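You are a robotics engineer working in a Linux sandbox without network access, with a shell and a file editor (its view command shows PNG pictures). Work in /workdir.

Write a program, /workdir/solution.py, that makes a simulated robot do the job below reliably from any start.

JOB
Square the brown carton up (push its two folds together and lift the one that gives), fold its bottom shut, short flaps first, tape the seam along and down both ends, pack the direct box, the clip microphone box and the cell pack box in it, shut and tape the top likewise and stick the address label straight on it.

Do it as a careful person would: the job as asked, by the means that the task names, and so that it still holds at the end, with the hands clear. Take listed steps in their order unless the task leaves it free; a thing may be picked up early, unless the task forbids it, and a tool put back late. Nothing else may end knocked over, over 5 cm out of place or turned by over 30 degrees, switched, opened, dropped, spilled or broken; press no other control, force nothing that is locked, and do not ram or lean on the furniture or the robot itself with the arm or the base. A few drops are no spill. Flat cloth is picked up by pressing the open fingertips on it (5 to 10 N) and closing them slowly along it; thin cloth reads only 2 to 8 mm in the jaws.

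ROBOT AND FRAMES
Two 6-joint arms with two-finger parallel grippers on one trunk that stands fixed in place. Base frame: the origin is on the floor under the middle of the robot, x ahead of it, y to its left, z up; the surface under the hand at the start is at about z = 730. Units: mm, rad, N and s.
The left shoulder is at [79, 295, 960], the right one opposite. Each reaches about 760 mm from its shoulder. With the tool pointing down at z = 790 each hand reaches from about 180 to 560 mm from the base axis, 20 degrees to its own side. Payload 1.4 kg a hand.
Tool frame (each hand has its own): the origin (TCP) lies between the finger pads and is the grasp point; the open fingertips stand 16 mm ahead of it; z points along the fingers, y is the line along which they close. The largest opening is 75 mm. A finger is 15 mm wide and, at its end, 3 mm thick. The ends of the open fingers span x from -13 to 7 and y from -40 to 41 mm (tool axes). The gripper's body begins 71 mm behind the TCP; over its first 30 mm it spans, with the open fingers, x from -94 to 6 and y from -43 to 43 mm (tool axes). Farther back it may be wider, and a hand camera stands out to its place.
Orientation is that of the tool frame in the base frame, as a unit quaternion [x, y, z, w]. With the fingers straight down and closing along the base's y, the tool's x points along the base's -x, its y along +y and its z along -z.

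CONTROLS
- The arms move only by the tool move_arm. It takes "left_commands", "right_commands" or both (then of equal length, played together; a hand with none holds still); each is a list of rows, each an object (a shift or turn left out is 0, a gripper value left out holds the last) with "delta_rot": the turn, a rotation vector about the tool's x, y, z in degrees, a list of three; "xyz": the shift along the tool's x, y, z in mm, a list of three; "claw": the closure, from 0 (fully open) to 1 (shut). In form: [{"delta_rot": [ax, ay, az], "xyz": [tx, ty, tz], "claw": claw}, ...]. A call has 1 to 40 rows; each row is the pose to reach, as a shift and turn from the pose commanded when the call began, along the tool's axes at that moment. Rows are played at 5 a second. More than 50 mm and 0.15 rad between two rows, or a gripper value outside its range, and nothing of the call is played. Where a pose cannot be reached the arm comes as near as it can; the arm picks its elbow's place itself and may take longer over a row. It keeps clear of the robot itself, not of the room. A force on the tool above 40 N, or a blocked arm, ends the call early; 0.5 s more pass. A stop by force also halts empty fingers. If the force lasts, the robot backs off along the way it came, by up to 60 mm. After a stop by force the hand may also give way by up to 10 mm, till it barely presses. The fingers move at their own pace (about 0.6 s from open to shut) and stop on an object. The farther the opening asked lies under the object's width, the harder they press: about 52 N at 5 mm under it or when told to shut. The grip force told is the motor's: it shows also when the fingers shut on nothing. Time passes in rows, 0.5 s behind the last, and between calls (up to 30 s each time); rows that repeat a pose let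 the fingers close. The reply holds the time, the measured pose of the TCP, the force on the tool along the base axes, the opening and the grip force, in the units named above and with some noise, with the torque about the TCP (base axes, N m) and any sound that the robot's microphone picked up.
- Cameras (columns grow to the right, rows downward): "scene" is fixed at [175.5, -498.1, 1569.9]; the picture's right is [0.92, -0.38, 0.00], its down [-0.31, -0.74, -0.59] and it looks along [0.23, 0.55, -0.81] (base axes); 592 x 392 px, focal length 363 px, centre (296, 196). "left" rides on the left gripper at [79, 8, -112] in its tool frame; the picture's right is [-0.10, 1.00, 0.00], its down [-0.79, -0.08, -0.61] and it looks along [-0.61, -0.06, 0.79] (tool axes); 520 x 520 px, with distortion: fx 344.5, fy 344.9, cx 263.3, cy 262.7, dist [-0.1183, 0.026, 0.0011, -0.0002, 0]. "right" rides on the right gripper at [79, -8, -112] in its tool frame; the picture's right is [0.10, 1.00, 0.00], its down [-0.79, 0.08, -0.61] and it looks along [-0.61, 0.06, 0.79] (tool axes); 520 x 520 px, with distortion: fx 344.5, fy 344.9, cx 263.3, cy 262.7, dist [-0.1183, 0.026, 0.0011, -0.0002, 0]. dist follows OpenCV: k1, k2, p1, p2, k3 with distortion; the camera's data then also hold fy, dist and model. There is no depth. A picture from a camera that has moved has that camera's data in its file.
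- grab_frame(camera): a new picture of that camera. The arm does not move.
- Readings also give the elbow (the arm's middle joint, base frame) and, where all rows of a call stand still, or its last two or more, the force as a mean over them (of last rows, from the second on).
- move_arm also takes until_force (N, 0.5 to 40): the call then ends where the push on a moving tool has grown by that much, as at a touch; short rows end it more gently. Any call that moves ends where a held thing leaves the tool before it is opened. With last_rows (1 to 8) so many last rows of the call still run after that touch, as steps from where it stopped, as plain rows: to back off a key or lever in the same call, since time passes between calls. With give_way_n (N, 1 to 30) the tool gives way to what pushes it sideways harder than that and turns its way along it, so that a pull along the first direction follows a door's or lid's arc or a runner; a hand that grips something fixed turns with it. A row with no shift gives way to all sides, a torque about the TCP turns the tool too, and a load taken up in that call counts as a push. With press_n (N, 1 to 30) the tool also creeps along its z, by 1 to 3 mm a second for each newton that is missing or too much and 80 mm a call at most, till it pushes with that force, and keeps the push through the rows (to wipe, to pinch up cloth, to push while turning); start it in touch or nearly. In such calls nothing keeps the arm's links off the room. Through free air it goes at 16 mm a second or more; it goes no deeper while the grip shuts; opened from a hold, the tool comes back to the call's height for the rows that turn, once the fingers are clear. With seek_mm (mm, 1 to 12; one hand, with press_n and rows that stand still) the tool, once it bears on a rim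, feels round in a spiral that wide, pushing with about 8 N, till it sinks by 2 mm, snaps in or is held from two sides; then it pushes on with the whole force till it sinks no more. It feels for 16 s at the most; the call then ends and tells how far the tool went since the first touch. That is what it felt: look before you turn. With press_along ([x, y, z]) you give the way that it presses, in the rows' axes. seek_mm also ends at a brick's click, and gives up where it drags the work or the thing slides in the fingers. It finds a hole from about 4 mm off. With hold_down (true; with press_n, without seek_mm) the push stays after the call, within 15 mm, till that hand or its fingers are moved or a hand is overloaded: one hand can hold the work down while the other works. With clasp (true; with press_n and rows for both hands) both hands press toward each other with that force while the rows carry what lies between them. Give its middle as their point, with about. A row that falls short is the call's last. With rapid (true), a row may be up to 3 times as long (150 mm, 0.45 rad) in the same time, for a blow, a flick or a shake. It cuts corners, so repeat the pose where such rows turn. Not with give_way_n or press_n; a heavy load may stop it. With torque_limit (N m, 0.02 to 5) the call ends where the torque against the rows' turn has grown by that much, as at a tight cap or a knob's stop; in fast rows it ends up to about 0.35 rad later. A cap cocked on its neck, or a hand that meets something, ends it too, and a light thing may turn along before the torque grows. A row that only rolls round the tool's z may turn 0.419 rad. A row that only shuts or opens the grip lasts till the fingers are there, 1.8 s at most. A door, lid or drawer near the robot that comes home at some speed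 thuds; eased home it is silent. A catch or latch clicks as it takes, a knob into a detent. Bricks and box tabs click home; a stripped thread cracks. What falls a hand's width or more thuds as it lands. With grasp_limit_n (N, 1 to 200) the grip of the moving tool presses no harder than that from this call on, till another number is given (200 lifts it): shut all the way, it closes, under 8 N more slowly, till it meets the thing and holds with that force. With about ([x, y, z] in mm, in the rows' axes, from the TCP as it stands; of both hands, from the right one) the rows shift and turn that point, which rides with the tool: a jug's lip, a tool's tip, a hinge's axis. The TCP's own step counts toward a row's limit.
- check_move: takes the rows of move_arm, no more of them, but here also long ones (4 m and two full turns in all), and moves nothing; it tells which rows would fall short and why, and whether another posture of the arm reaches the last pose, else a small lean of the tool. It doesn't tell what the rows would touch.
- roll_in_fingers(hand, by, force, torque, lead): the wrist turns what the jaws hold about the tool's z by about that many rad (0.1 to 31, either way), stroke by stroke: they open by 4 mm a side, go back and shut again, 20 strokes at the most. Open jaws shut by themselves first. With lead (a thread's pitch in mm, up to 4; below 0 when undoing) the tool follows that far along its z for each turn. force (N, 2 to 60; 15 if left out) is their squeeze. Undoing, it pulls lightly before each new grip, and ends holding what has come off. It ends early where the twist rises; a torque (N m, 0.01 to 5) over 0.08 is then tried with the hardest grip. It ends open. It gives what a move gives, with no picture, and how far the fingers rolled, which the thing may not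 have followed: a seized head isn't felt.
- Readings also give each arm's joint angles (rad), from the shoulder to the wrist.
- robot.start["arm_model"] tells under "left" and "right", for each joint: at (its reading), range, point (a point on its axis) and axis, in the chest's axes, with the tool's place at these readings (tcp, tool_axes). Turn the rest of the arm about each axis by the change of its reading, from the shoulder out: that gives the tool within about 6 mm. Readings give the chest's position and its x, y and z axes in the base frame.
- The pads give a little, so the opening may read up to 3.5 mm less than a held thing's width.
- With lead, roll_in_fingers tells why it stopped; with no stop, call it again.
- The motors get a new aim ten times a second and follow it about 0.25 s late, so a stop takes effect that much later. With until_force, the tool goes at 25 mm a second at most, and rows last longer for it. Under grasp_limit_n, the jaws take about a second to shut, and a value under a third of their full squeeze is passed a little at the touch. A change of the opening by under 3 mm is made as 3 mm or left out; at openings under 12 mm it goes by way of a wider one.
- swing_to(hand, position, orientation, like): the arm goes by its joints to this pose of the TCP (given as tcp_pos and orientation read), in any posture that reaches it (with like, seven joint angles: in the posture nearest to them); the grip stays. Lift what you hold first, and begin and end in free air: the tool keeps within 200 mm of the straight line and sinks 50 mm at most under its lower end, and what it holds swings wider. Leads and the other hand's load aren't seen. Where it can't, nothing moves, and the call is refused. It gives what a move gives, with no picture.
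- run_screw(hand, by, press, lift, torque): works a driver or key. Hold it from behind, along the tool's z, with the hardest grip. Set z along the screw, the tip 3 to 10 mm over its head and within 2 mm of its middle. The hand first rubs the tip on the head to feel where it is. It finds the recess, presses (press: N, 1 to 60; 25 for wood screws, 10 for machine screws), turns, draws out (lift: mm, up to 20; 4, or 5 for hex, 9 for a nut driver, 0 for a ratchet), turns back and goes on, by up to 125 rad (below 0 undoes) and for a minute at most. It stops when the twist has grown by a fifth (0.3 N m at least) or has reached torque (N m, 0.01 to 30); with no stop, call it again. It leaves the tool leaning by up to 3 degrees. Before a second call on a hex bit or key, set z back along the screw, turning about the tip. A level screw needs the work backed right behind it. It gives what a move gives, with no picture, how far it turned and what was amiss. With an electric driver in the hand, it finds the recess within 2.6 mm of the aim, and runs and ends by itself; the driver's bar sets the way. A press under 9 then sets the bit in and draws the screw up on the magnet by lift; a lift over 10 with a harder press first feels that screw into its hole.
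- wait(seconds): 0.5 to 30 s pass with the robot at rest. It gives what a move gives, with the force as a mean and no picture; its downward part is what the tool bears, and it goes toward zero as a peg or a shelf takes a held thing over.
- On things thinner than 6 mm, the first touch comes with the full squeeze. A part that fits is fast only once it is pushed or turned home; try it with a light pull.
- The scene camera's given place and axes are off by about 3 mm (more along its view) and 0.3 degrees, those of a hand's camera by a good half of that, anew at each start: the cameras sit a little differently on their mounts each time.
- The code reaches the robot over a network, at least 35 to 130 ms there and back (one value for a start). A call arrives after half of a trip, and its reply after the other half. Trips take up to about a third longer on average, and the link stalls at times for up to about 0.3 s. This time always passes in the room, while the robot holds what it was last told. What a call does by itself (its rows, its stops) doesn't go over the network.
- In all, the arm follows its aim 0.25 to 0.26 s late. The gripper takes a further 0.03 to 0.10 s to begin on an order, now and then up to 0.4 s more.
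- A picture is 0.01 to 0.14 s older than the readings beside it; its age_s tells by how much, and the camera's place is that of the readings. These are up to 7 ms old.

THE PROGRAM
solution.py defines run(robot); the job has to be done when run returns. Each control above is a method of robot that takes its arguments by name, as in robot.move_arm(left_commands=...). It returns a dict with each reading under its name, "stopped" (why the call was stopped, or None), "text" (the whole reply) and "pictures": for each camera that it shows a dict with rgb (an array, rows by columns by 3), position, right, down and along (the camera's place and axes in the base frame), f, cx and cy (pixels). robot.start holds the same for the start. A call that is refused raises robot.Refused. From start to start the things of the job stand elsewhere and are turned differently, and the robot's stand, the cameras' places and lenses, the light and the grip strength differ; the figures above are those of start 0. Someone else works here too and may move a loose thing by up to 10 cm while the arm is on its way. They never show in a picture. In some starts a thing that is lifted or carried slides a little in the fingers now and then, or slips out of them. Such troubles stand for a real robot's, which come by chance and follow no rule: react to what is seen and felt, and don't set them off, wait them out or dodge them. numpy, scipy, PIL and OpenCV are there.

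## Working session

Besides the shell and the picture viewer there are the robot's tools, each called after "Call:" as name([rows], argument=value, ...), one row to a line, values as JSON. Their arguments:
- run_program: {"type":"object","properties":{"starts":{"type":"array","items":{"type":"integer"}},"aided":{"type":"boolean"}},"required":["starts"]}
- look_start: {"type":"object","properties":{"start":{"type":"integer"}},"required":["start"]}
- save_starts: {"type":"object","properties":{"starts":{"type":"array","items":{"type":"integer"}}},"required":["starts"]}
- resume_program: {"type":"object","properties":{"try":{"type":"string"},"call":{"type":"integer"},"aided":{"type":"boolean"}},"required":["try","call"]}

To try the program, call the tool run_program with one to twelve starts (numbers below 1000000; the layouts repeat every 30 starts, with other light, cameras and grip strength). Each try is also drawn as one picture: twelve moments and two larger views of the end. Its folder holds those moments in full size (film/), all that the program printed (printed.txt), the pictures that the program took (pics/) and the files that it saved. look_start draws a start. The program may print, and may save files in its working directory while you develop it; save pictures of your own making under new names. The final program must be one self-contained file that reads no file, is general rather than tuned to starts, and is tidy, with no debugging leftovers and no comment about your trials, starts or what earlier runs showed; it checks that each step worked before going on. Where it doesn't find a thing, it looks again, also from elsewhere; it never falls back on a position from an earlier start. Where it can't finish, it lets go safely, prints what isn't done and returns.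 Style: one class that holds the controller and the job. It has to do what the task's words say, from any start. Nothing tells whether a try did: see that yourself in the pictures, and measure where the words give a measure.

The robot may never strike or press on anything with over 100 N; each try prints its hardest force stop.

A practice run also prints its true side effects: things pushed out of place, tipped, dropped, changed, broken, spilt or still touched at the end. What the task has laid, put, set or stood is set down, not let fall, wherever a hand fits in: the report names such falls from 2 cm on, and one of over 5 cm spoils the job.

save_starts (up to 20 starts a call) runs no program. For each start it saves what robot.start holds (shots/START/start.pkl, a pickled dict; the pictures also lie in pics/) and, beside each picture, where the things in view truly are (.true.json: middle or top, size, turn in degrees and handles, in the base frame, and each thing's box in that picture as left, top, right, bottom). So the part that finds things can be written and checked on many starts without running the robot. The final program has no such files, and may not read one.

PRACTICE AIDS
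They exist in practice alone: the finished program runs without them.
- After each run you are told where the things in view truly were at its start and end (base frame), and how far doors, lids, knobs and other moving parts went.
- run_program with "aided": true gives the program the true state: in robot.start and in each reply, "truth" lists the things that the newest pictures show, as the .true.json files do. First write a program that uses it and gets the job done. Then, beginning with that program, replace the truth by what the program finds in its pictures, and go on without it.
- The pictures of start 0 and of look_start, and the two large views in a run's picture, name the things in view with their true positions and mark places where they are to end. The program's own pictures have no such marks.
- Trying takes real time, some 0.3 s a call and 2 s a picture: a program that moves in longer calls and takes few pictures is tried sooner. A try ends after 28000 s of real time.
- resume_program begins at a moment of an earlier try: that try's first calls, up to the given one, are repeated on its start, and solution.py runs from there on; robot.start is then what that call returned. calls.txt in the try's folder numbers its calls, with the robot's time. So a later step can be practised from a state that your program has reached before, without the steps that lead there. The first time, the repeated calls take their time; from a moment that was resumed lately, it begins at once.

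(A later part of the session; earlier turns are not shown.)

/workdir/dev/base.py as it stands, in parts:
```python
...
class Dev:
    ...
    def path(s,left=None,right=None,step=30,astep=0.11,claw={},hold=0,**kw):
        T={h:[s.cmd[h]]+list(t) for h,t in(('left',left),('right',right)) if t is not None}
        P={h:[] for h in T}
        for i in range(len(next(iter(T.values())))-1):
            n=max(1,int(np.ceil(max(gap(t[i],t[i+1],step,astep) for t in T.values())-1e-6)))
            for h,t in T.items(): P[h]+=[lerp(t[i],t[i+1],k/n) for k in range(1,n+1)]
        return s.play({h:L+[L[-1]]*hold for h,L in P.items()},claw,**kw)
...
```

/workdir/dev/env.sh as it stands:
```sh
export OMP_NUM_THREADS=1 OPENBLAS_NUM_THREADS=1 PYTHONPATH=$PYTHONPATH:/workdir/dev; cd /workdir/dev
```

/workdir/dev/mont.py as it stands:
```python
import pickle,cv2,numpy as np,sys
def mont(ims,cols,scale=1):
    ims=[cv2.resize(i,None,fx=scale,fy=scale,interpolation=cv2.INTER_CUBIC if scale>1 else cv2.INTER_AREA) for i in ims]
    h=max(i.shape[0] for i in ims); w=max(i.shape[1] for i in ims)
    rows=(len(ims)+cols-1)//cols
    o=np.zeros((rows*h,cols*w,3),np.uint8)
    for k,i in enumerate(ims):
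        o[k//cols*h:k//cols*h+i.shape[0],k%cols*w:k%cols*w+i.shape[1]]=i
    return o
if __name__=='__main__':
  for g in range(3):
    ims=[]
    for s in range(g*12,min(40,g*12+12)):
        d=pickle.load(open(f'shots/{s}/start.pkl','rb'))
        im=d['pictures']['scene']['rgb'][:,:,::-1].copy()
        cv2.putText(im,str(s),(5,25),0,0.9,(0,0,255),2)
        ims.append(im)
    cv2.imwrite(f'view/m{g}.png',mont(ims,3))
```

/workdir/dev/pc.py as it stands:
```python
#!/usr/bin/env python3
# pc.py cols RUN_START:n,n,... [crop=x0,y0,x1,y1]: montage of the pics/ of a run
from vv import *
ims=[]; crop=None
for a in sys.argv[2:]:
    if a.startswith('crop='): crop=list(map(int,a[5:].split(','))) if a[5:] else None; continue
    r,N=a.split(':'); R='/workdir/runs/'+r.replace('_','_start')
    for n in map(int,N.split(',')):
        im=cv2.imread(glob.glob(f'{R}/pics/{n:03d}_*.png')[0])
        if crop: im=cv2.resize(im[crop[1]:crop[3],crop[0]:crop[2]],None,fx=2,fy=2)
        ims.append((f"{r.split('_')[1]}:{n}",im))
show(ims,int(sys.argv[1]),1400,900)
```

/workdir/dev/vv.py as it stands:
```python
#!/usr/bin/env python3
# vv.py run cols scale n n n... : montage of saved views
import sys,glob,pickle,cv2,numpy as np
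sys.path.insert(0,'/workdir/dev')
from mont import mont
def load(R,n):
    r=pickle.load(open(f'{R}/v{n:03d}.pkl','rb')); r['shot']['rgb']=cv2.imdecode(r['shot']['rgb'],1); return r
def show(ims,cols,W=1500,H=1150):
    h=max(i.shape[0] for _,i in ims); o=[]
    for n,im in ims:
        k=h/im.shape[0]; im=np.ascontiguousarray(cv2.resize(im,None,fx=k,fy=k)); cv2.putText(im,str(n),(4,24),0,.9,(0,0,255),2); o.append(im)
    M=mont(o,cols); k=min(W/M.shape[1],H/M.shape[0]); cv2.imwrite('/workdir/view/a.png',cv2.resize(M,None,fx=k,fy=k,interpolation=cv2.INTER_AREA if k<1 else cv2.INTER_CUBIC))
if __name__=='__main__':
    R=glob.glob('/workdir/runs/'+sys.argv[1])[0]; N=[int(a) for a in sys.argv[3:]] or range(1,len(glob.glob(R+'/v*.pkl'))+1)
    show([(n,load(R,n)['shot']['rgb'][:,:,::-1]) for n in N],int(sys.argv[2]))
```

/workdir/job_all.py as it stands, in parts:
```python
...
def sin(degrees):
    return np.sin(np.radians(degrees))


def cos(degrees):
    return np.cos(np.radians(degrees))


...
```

View /workdir/runs/102_start128/film.png

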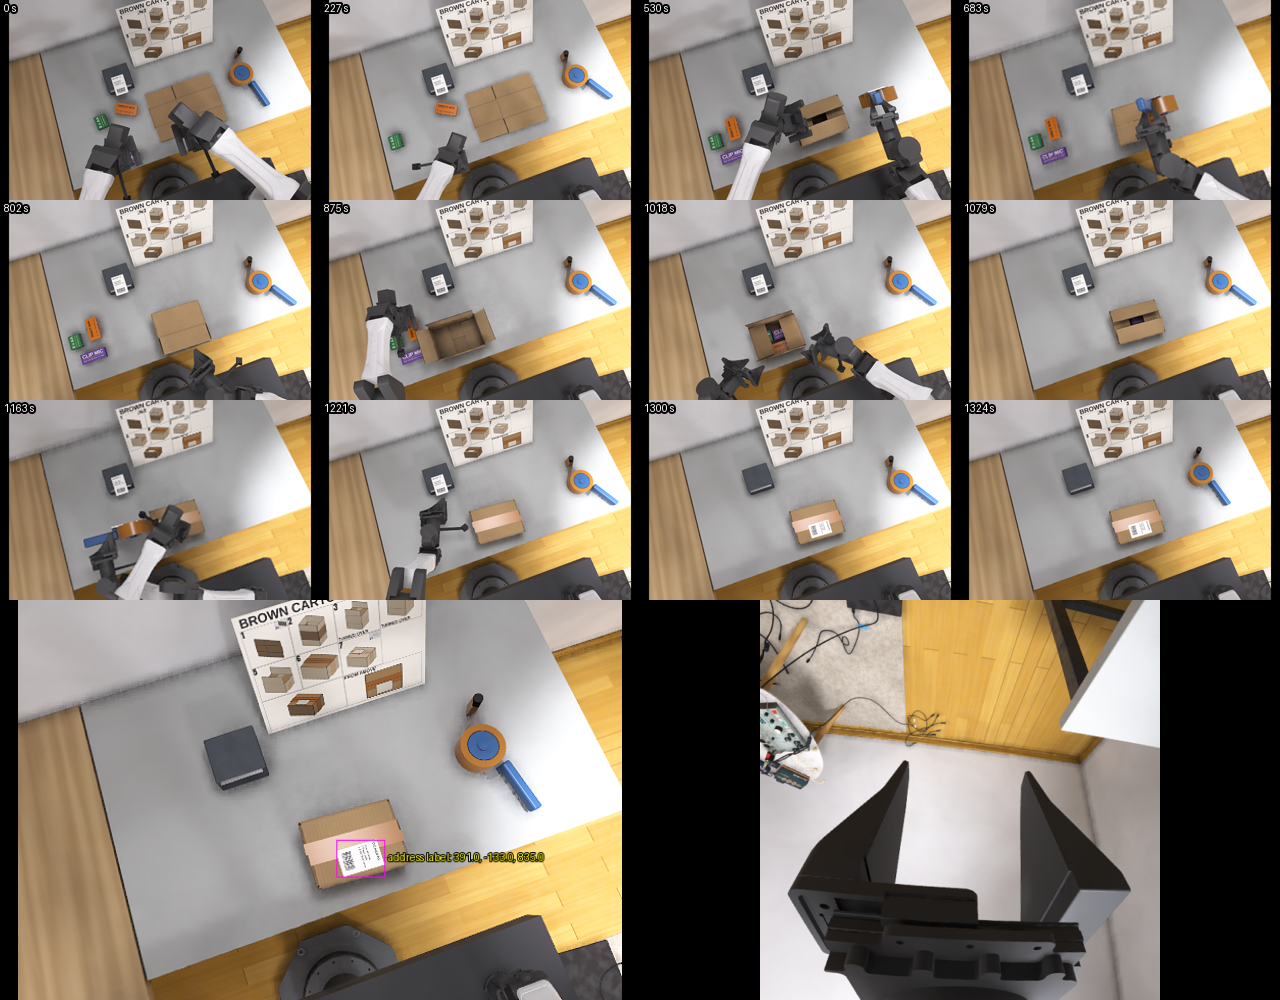

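```bash
cd /workdir; . dev/env.sh; cat > ends.py <<'EOF'
from vv import *
ims=[]
for s in (141,143,*range(120,130)):
    F=sorted(glob.glob(f'/workdir/runs/102_start{s}/film/*.png')); a,b=cv2.imread(F[0]),cv2.imread(F[-1])
    g=cv2.cvtColor(a,cv2.COLOR_BGR2HSV); m=((abs(g[...,0].astype(int)-107)<10)&(g[...,1]>110)).astype('u1')
    cv2.drawContours(b,[c for c in cv2.findContours(m,0,1)[0] if cv2.contourArea(c)>60],-1,(0,0,255),1)
    ims.append((str(s),b[20:400,110:640]))
show(ims,4,1600,900)
EOF
python3 ends.py; cat /workdir/runs/102_start128/pics/738_right.json | head -c 900
```

```text
{"position": [364.6, -581.4, 933.1], "right": [-0.3093, 0.9508, -0.0141], "down": [0.7505, 0.2531, 0.6105], "along": [0.5841, 0.1782, -0.7919], "f": 344.5, "cx": 263.3, "cy": 262.7, "fy": 344.9, "dist": [-0.1183, 0.026, 0.0011, -0.0002, 0], "model": "radial", "age_s": 0.136}
```

View /workdir/view/a.png

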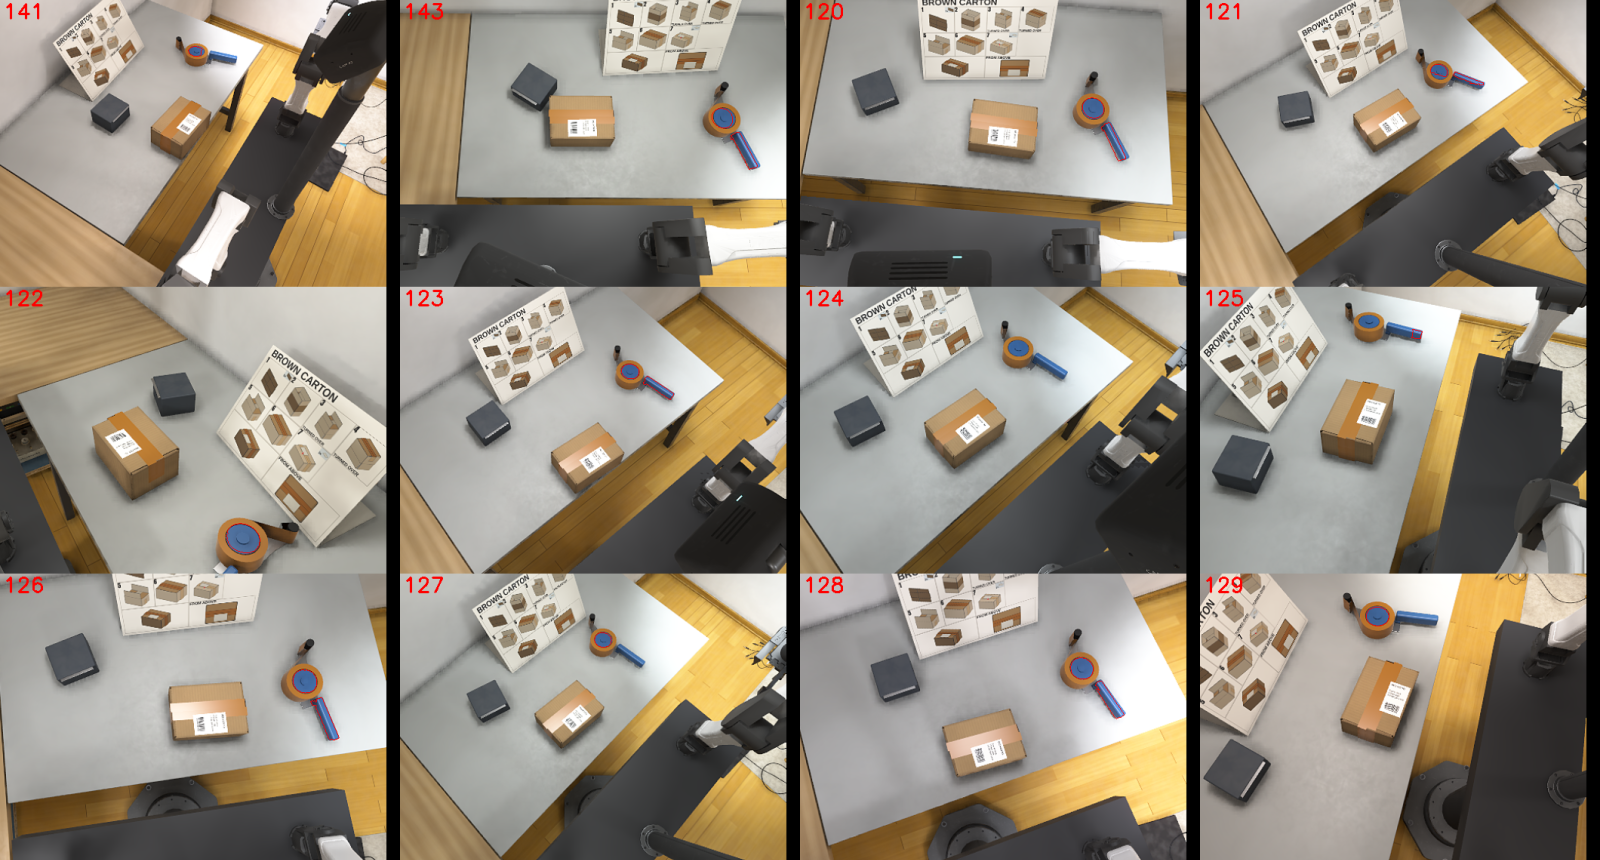

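```bash
cd /workdir; . dev/env.sh; cat > tabs.py <<'EOF'
from vv import *
import json,os
L={141:(382,-153,176),143:(407,-115,182),120:(398,-144,178),121:(400,-123,180),122:(408,-143,183),123:(390,-138,176),124:(399,-140,178),125:(406,-126,179),126:(386,-121,177),127:(390,-115,177),128:(391,-133,177),129:(396,-114,176)}
ims=[]
for s,(x,y,a) in L.items():
    a=np.radians(a-180); X=np.array([np.cos(a),np.sin(a),0]); Y=np.array([-X[1],X[0],0]); c=np.array([x,y,782.])+37*X
    F=sorted(glob.glob(f'/workdir/runs/102_start{s}/pics/*.json'))[-75:]
    for side in (1,-1):
        u,v=np.meshgrid(np.arange(-95,95,.8),np.arange(80,-75,-.8)); Pw=c+side*104*Y+u[...,None]*X*-side+v[...,None]*np.array([0,0,1.]); best=[]
        for i,f in enumerate(F):
            j=json.load(open(f)); p=np.array(j['position']); R=np.array([j['right'],j['down'],j['along']]).T; w=c+side*104*Y; d=p-w; n=np.linalg.norm(d)
            face=side*d@Y/n
            if face<.08: continue
            l=(Pw-p)@R
            if l[...,2].min()<40: continue
            q=l[...,:2]/l[...,2:]
            if 'dist' in j: r2=(q**2).sum(-1,keepdims=True); q=q*(1+j['dist'][0]*r2+j['dist'][1]*r2**2)
            im=cv2.remap(cv2.imread(f[:-4]+'png'),(q*j['f']+(j['cx'],j['cy'])).astype('f4'),None,1)
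            h=cv2.cvtColor(im,cv2.COLOR_BGR2HSV)[40:160,50:190]; brown=((h[...,0]>5)&(h[...,0]<24)&(h[...,1]>55)&(h[...,2]>40)).mean()
            best.append((brown**3*(face/n*1000)**.5*(1+i/60),os.path.basename(f)[:5],im))
        b=max(best,key=lambda b:b[0]) if best else (0,'none',np.zeros((194,238,3),'u1'))
        ims.append((f"{s}{'L' if side>0 else 'R'} {b[1]}",np.clip(b[2]*1.4,0,255).astype('u1')))
show(ims,6,1500,900)
EOF
python3 tabs.py
```

```text
(no output)
```

View /workdir/view/a.png

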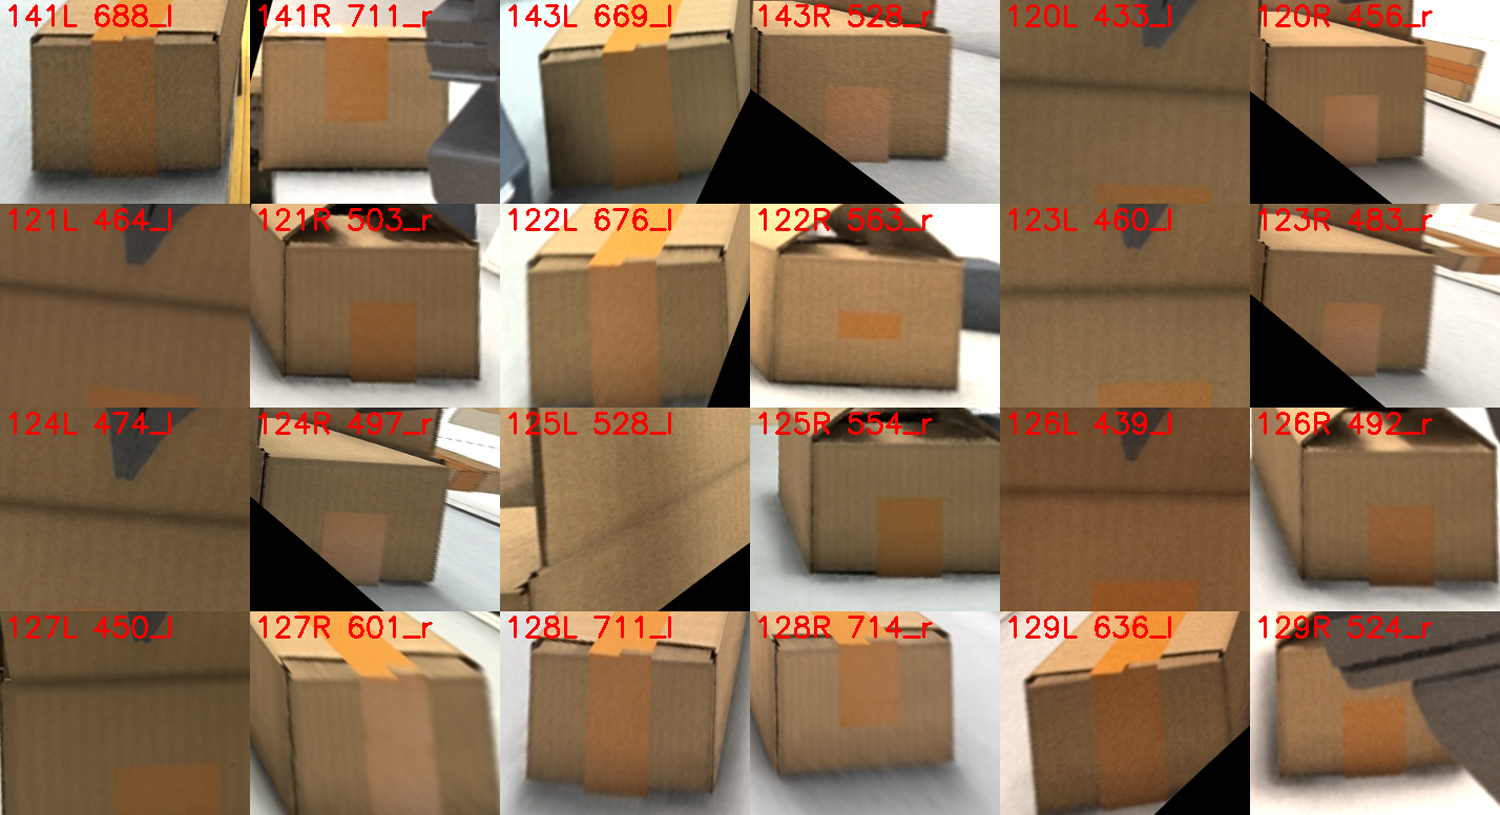

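```bash
cd /workdir; . dev/env.sh; cat > tp.py <<'EOF'
# tp.py RUN_START : list the right camera pictures taken with the gun at the carton (by camera place)
from vv import *
import json,os
for a in sys.argv[1:]:
    R='/workdir/runs/'+a.replace('_','_start'); out=[]
    for f in sorted(glob.glob(R+'/pics/*_right.json')):
        j=json.load(open(f)); p=j['position']; al=j['along']
        if p[2]>930 and p[1]>-330 and abs(al[0])<0.9 and p[0]<520 and j['down'][2]>-2: out.append(f"{os.path.basename(f)[:3]}({p[0]:.0f},{p[1]:.0f},{p[2]:.0f})")
    print(a,' '.join(out))
EOF
python3 tp.py 102_128 102_122 102_141; grep -n "def heard" -B1 -A5 ../src/b_motion.py; grep -n "def pushing" -A14 ../src/*.py
```

```text
102_128 000(222,-152,1125) 032(426,-198,934) 038(421,-256,1010) 040(175,-169,984) 045(471,-199,1036) 048(382,-92,1010) 051(364,-314,966) 054(201,-278,972) 096(383,-85,974) 231(277,-275,950) 261(311,-282,986) 292(304,-299,983) 368(303,-301,969) 379(310,-238,1041) 397(323,55,969) 445(285,-320,1076) 450(211,-268,951) 480(324,-89,1041) 567(431,-208,963) 628(310,-230,971)
102_122 000(209,-179,1098) 032(432,-196,936) 038(422,-256,1010) 040(178,-165,983) 045(472,-199,1037) 048(383,-92,1011) 050(363,-315,966) 053(201,-278,972) 250(379,-296,1028) 253(233,-234,945) 283(339,-300,984) 316(356,-320,960) 327(348,-260,1035) 345(291,20,959) 404(240,-298,947) 434(310,-84,1037) 519(416,-212,958) 594(337,-239,965)
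102_141 000(236,-248,1141) 032(435,-234,985) 037(421,-252,1009) 039(169,-136,1017) 044(176,-309,993) 047(364,-84,1073) 049(366,-315,966) 052(371,-101,1072) 147(408,-114,958) 250(367,-309,1027) 253(244,-218,952) 282(323,-278,984) 307(305,-329,995) 313(323,-300,962) 324(325,-239,1035) 342(319,59,967) 389(225,-260,952) 426(327,-84,1039) 528(433,-205,960) 589(306,-216,966) 691(141,-294,1082)
366-
367:    def heard(self, sound, since):
368-        return any(sound in heard for heard in self.sounds[since:])
../src/b_motion.py:66:    def pushing(self, hand, pose, *loads):
../src/b_motion.py-67-        """The aim at which the soft arm rests at a pose while it exerts (point, force) loads."""
../src/b_motion.py-68-        q = self.inverse(hand, pose)
../src/b_motion.py-69-        if slack(q) < -12:
../src/b_motion.py-70-            return pose
../src/b_motion.py-71-        points, axes, p, _ = chain(hand, q)
../src/b_motion.py-72-        torque = sum((axes * np.cross(point + p - pose[0] - points, force)).sum(1) for point, force in loads)
../src/b_motion.py-73-        return self.forward(hand, q + torque / 1000 / STIFFNESS)[1:]
../src/b_motion.py-74-
../src/b_motion.py-75-    # ------------------------------------------------------------------------------------------ clearance
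../src/b_motion.py-76-
../src/b_motion.py-77-    def load(self, hand):
../src/b_motion.py-78-        return next((thing for thing in self.things.values() if thing.holder == hand), None)
../src/b_motion.py-79-
../src/b_motion.py-80-    def load_balls(self, thing, grip):
```

```bash
cd /workdir; . dev/env.sh; for s in 128 122 141; do ls /workdir/runs/102_start$s/pics/*.png | sed 's/.*\///; s/_\(.\).*/\1/' | awk '$0+0>=280 && $0+0<=460' | tr '\n' ' '; echo; done; python3 pc.py 5 102_122:283,316,327,345,404 102_141:282,307,313,324,342 102_128:292,368,379,397,450
```

```text
284r 286r 288s 289l 292r 305r 310s 311r 313s 314s 315s 318s 319l 320r 327s 328l 329r 330s 331l 332r 334s 336s 337r 343r 345r 350s 351r 354s 355r 360r 362r 364s 365l 368r 379r 397r 417r 418s 423s 424r 425s 428s 429l 430r 438s 439l 440r 442l 445r 447s 449s 450r 459s 460s 
281s 282l 283r 293s 295r 297s 299s 300r 305r 307r 309s 310l 312s 313l 316r 327r 345r 366r 367s 372s 373r 374s 377s 378l 379r 388s 389l 390r 398s 399l 400r 403s 404r 413s 414s 415s 418s 419l 420r 427s 428l 429r 432s 433l 434r 440s 441l 443s 444l 449l 451s 452l 453l 
280s 281l 282r 292s 294r 296s 298s 299r 305r 307r 309s 310l 313r 324r 342r 362r 368s 369r 370s 373s 374l 375r 383s 384l 385r 388s 389r 398s 400l 403r 405s 406s 407s 410s 411l 412r 419s 420l 421r 424s 425l 426r 432s 433l 435s 436l 442l 444s 445l 446l 457l 459s 460l 
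```

View /workdir/view/a.png

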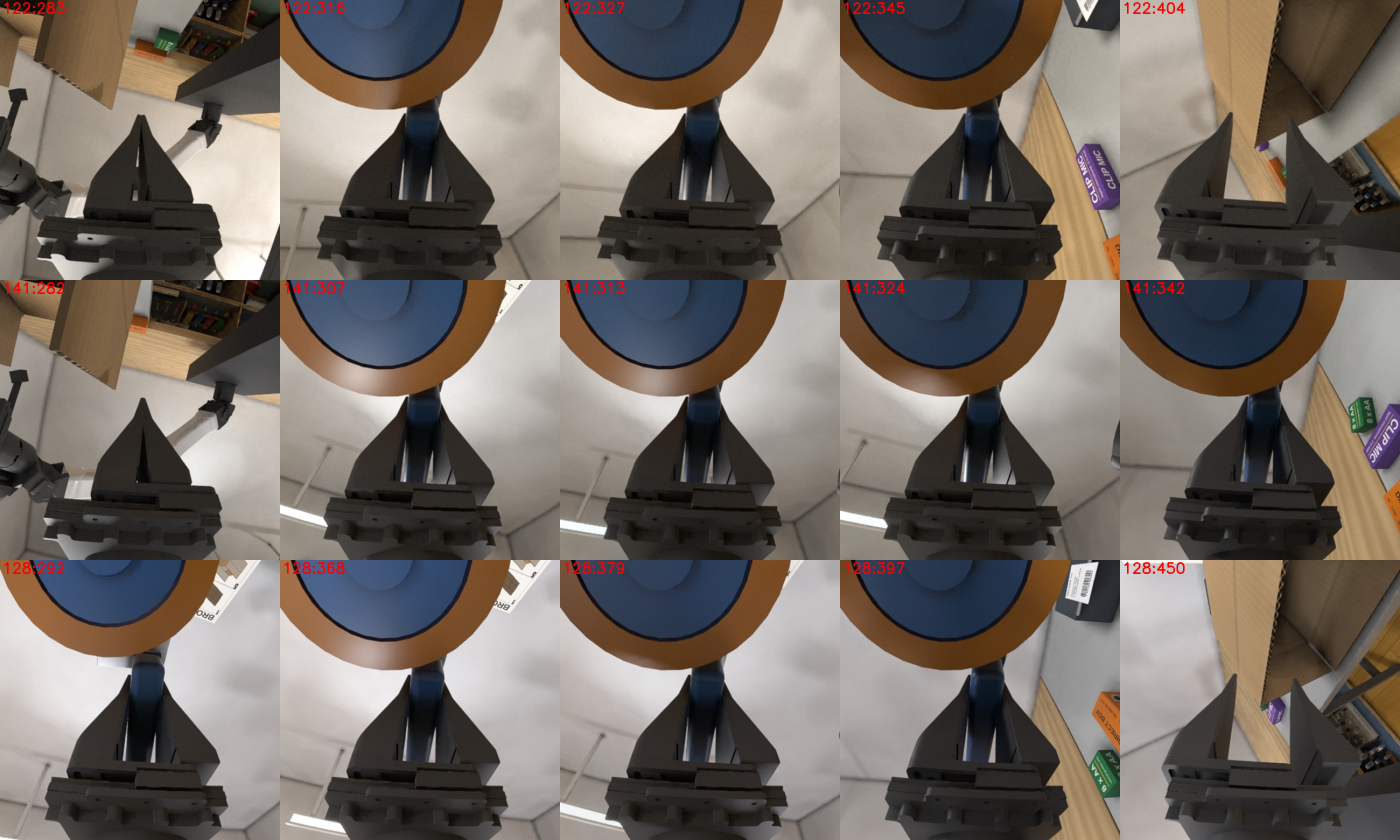

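```bash
cd /workdir; . dev/env.sh; python3 pc.py 4 102_122:377,379,390,400 102_141:373,375,385,403 102_128:311,320,430,440
```

```text
(no output)
```

View /workdir/view/a.png

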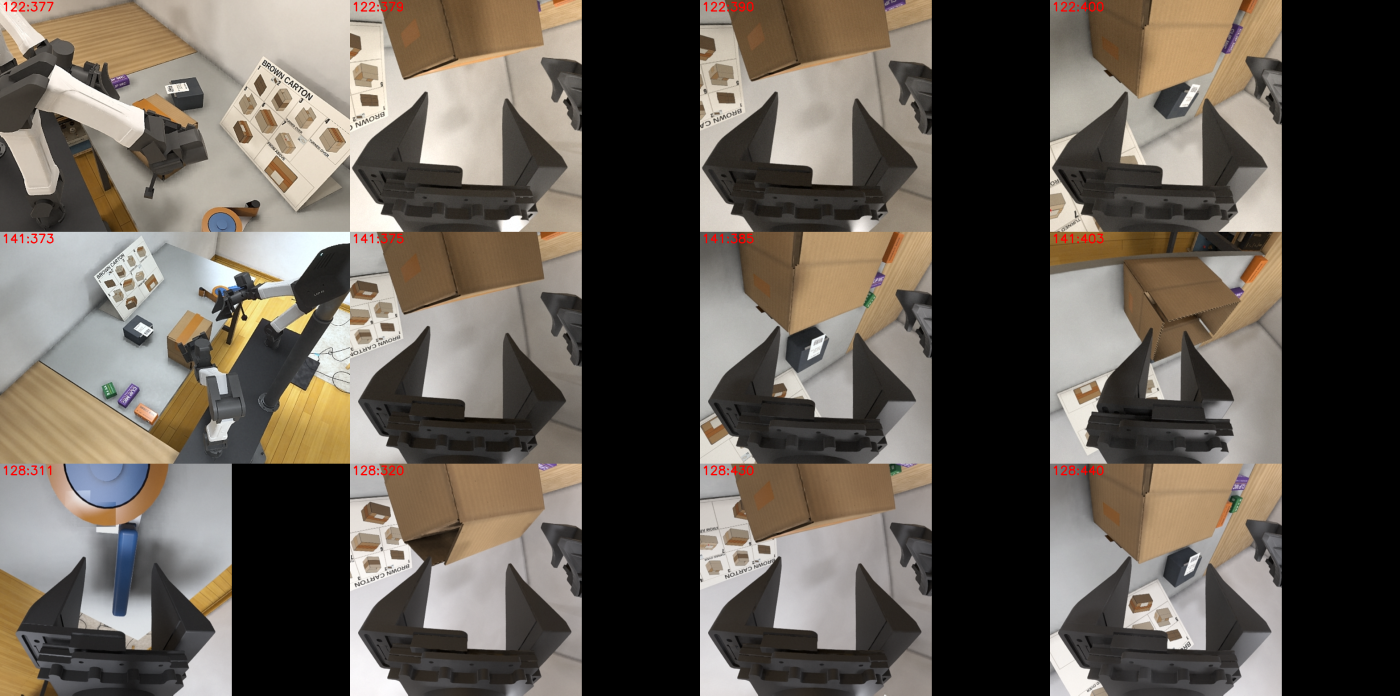

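```bash
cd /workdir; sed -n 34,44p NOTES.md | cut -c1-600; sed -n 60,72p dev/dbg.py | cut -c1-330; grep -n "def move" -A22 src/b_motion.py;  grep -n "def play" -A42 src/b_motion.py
```

```text
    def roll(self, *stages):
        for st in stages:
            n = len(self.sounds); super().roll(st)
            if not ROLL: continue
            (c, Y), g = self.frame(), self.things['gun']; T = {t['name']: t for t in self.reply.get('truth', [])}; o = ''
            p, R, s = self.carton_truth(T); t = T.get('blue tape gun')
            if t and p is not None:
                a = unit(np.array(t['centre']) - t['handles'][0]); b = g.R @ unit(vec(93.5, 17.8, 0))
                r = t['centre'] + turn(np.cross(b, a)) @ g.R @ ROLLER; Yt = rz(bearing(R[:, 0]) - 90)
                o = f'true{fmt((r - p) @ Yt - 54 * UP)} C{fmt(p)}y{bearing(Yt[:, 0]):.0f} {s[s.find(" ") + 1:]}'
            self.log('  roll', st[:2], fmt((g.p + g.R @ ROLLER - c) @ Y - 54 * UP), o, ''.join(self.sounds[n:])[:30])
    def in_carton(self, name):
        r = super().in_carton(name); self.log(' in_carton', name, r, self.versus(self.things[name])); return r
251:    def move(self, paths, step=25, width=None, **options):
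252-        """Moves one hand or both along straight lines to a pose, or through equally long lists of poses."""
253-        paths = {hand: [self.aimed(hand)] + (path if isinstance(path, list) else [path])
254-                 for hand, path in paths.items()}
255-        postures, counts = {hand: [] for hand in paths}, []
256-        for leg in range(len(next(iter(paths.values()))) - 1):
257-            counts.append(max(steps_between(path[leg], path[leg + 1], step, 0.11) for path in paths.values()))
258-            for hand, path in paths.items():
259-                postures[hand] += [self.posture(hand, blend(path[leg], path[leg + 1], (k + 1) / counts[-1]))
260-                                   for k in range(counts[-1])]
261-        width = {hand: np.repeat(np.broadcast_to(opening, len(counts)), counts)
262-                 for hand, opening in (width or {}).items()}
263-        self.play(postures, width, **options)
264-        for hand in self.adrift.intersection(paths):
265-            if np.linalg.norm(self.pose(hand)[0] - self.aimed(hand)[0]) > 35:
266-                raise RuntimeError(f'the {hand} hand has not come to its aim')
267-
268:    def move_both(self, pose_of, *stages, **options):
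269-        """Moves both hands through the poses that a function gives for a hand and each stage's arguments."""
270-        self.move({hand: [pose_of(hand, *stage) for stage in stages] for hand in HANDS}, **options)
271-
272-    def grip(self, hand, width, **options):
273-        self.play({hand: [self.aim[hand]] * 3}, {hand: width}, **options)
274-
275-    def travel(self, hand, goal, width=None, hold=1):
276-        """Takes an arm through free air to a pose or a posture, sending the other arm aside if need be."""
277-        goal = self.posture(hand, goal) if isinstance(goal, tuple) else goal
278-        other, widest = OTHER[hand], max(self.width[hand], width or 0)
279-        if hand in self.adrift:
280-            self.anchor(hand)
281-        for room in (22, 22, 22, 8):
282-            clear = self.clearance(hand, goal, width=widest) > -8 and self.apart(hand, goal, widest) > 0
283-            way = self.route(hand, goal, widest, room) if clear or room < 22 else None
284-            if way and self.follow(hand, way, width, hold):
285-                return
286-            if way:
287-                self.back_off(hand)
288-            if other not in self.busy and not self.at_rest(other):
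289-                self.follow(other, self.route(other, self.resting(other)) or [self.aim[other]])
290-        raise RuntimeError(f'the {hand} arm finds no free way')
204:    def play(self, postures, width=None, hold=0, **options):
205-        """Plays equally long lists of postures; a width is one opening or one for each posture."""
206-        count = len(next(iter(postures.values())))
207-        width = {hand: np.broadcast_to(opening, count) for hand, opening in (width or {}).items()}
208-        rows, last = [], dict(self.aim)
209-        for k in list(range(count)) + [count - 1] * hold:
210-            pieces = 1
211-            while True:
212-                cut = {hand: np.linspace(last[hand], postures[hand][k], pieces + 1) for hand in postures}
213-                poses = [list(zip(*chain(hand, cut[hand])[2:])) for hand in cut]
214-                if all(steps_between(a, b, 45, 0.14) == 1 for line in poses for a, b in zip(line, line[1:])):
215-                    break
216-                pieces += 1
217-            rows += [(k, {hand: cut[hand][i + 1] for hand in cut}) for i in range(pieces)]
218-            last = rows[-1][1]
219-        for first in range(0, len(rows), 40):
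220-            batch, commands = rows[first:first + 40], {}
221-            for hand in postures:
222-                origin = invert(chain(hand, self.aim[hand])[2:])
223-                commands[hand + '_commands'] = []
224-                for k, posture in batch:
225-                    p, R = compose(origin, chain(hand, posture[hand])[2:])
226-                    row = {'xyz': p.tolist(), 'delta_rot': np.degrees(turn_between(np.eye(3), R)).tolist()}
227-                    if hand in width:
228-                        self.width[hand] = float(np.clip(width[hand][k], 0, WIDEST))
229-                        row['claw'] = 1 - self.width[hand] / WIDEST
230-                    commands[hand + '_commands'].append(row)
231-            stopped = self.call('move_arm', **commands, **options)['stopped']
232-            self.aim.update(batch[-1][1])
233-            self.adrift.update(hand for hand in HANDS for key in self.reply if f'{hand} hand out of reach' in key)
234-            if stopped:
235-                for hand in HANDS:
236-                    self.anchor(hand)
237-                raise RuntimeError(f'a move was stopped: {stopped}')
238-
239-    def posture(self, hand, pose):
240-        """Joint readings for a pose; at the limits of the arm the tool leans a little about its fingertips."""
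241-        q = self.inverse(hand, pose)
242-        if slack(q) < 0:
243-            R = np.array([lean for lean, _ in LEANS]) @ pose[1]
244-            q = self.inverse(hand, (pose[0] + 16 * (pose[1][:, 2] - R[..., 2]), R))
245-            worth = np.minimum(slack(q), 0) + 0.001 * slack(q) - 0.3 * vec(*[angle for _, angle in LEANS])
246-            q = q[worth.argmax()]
```

```bash
cd /workdir; cat src/g_tape.py
```

```text
    # ----------------------------------------------------------------------------------------------- taping

    def gun_aim(self, y, z, raised, force=(0, 0)):
        """The right hand's aim for the roller at y and z from the middle of the carton's top, with a push."""
        (c, Y), gun = self.frame(), self.things['gun']
        pose = gun_at(c, Y, vec(2, y, z) + self.trim, raised)
        push = pose[0] + pose[1] @ ROLLER, Y @ vec(0, *force)
        return self.bearing_load('right', compose(pose, invert(gun.grip)), push)

    def roll(self, *stages):
        """Leads the roller from place to place, and trims its aim by what it misses where it does not press."""
        (c, Y), gun = self.frame(), self.things['gun']
        for y, z, raised, *force in stages:
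            self.move({'right': self.gun_aim(y, z, raised, force or (0, 0))}, step=8, hold=1)
            miss = vec(2, y, z + 54) - (gun.p + gun.R @ ROLLER - c) @ Y
            self.trim = self.trim + np.clip(0.6 * miss, -6, 6) * (vec(0, *(force or (0, 0))) == 0)

    def check_gun(self):
        """Makes sure that the gun has not slid far in the fingers."""
        self.check_grip('right')
        p, R = compose(self.things['gun'].grip, GUN_WORK)
        if np.linalg.norm(p) > 22 or angle_between(np.eye(3), R) > 14:
            raise RuntimeError('the gun has slid in the hand')

    def hold_flaps(self):
        """Presses both long flaps shut with the left hand."""
        pose, _, width = on_both_flaps(*self.frame(), 45, 25)
        self.approach('carton', lambda: {'left': on_both_flaps(*self.frame(), 45, 25)[0]}, {'left': width})
        way, widths = [], []
        for angle in np.linspace(45, 90, 10):
            pose, point, width = on_both_flaps(*self.frame(), angle)
            way.append(self.pushing('left', pose, (point, -np.interp(angle, (45, 90), (0, 10)) * UP)))
            widths.append(width)
        self.move({'left': way}, step=12, width={'left': widths}, hold=2)
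        self.set_flaps(self.open_end() + 2, 90)
        if (self.spot('left', (6, 0, 16)) - point)[2] > 9:
            raise RuntimeError('the long flaps do not shut')

    def pin_carton(self):
        """Presses the carton down with the left hand, in the way that leaves the gun the most room."""
        c, Y = self.frame()
        right = np.array([self.posture('right', self.gun_aim(y, z, 3)) for y, z in ((88, 12), (108, 14), (120, -12))])

        def room(way):
            q = np.array([self.inverse('left', over_the_gun(c, Y, up, *way)) for up in (2, 55)])
            gap = ball_gaps(self.balls('left', q), self.balls('right', right).reshape(-1, 4))
            return min(slack(q).min() + 5, self.leeway('left', q, right).min(), gap.min() - 10)

        way = max(itertools.product((8, -10), (-80, -65, -95), (-48, -70)), key=room)
        above, touch = over_the_gun(c, Y, 55, *way), over_the_gun(c, Y, 2, *way)
        self.travel('left', above)
        self.move({'left': shifted(touch, 6 * UP)})
        self.move({'left': self.pushing('left', touch, (touch[0] + 16 * touch[1][:, 2], -11 * UP))}, step=5, hold=1)
        return above

    def lay_tape(self):
        """Rolls the tape up the right wall, along the seam and down the left wall, and cuts it."""
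        Y, sounds = self.frame()[1], len(self.sounds)
        with self.keeping('left'):
            self.move({'right': self.gun_aim(-140, -50, 80)}, hold=2)
            self.check_gun()
            self.roll((-130, -50, 80), (-122, -50, 80), *[(-116, z, 80, 5, 0) for z in (-50, -25, -4)])
            if not self.heard('rip', sounds):
                raise RuntimeError('the tape does not take on the carton')
            self.roll((-116, -2, 80, 1, 0), (-116, 8, 80), (-106, 20, 80), (-86, 18, 76), (-86, 18, 76))
            self.check_gun()
            self.roll((-86, 12, 75, 1, -2), (-84, 12, 75, 1, -5), (-80, 12, 73, 1, -7), (-60, 12, 70, 1, -7),
                      (-40, 12, 70, 1, -7))
        with self.keeping('right'):
            self.move({'left': shifted(self.aimed('left'), Y @ vec(0, 15, 50))}, step=8)
            self.move({'left': shifted(self.aimed('left'), Y @ vec(0, 100, 30))})
            self.travel('left', self.resting('left'), 0)
            self.roll(*[(y, 12, np.interp(y, (-40, 75), (70, 3)), 1, -7) for y in (-10, 20, 50, 75, 88)])
            above = self.pin_carton()
            self.check_gun()
            self.roll((94, 13, 3, 1, 0), (108, 14, 3, 1, 0), (119, 6, 3), (120, -12, 3))
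            sounds = len(self.sounds)
            self.roll((116, -12, 3, -2, 0), *[(116, z, 3, -5, 0) for z in (-14, -25, -40, -55)], (119, -55, 3))
            laid = self.heard('rip', sounds)
            self.move({'left': above}, step=15)
            self.rest('left')
        for y in (126, 145, 170, 195, 220, 240, 260):
            if not self.heard('snap', sounds):
                self.roll((y, -55, np.interp(y, (120, 170), (10, 45))))
        if not (laid and self.heard('snap', sounds)):
            raise RuntimeError('the tape is not laid to its end and cut')

    def tape(self):
        """Tapes the folded end of the carton and puts the gun down again."""
        end = self.open_end()
        self.rest('left')
        self.look('gun')
        self.ready_gun()
        gun = self.take('right', 'gun', GUN_WORK, 22, 200)
        self.trim = np.zeros(3)
        self.travel('right', self.gun_aim(-190, -20, 75), hold=3)
        self.check_gun()
        with self.keeping('right'):
            self.hold_flaps()
        self.lay_tape()
        self.taped.append(end)
        self.set_flaps(end, 90)
        self.set_down('right', gun.origin)

    def shut(self):
        """Folds and tapes the end of the carton that points up, short flaps first."""
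        end = self.open_end()
        if end not in self.taped:
            if self.things['carton'].shape[end:end + 2].min() < 75:
                self.fold_short_flaps()
            self.bring('tape')
            if self.things['carton'].shape[end + 2:end + 4].min() < 40:
                self.fold_long_flaps()
            self.tape()
        bend = np.zeros(9)
        bend[end + 2:end + 4] = 10
        if self.look('carton', bend).shape[end + 2:end + 4].min() < 72:
            self.taped.remove(end)
            raise RuntimeError('the tape does not hold the flaps')
        self.set_flaps(end + 2, 90)
```

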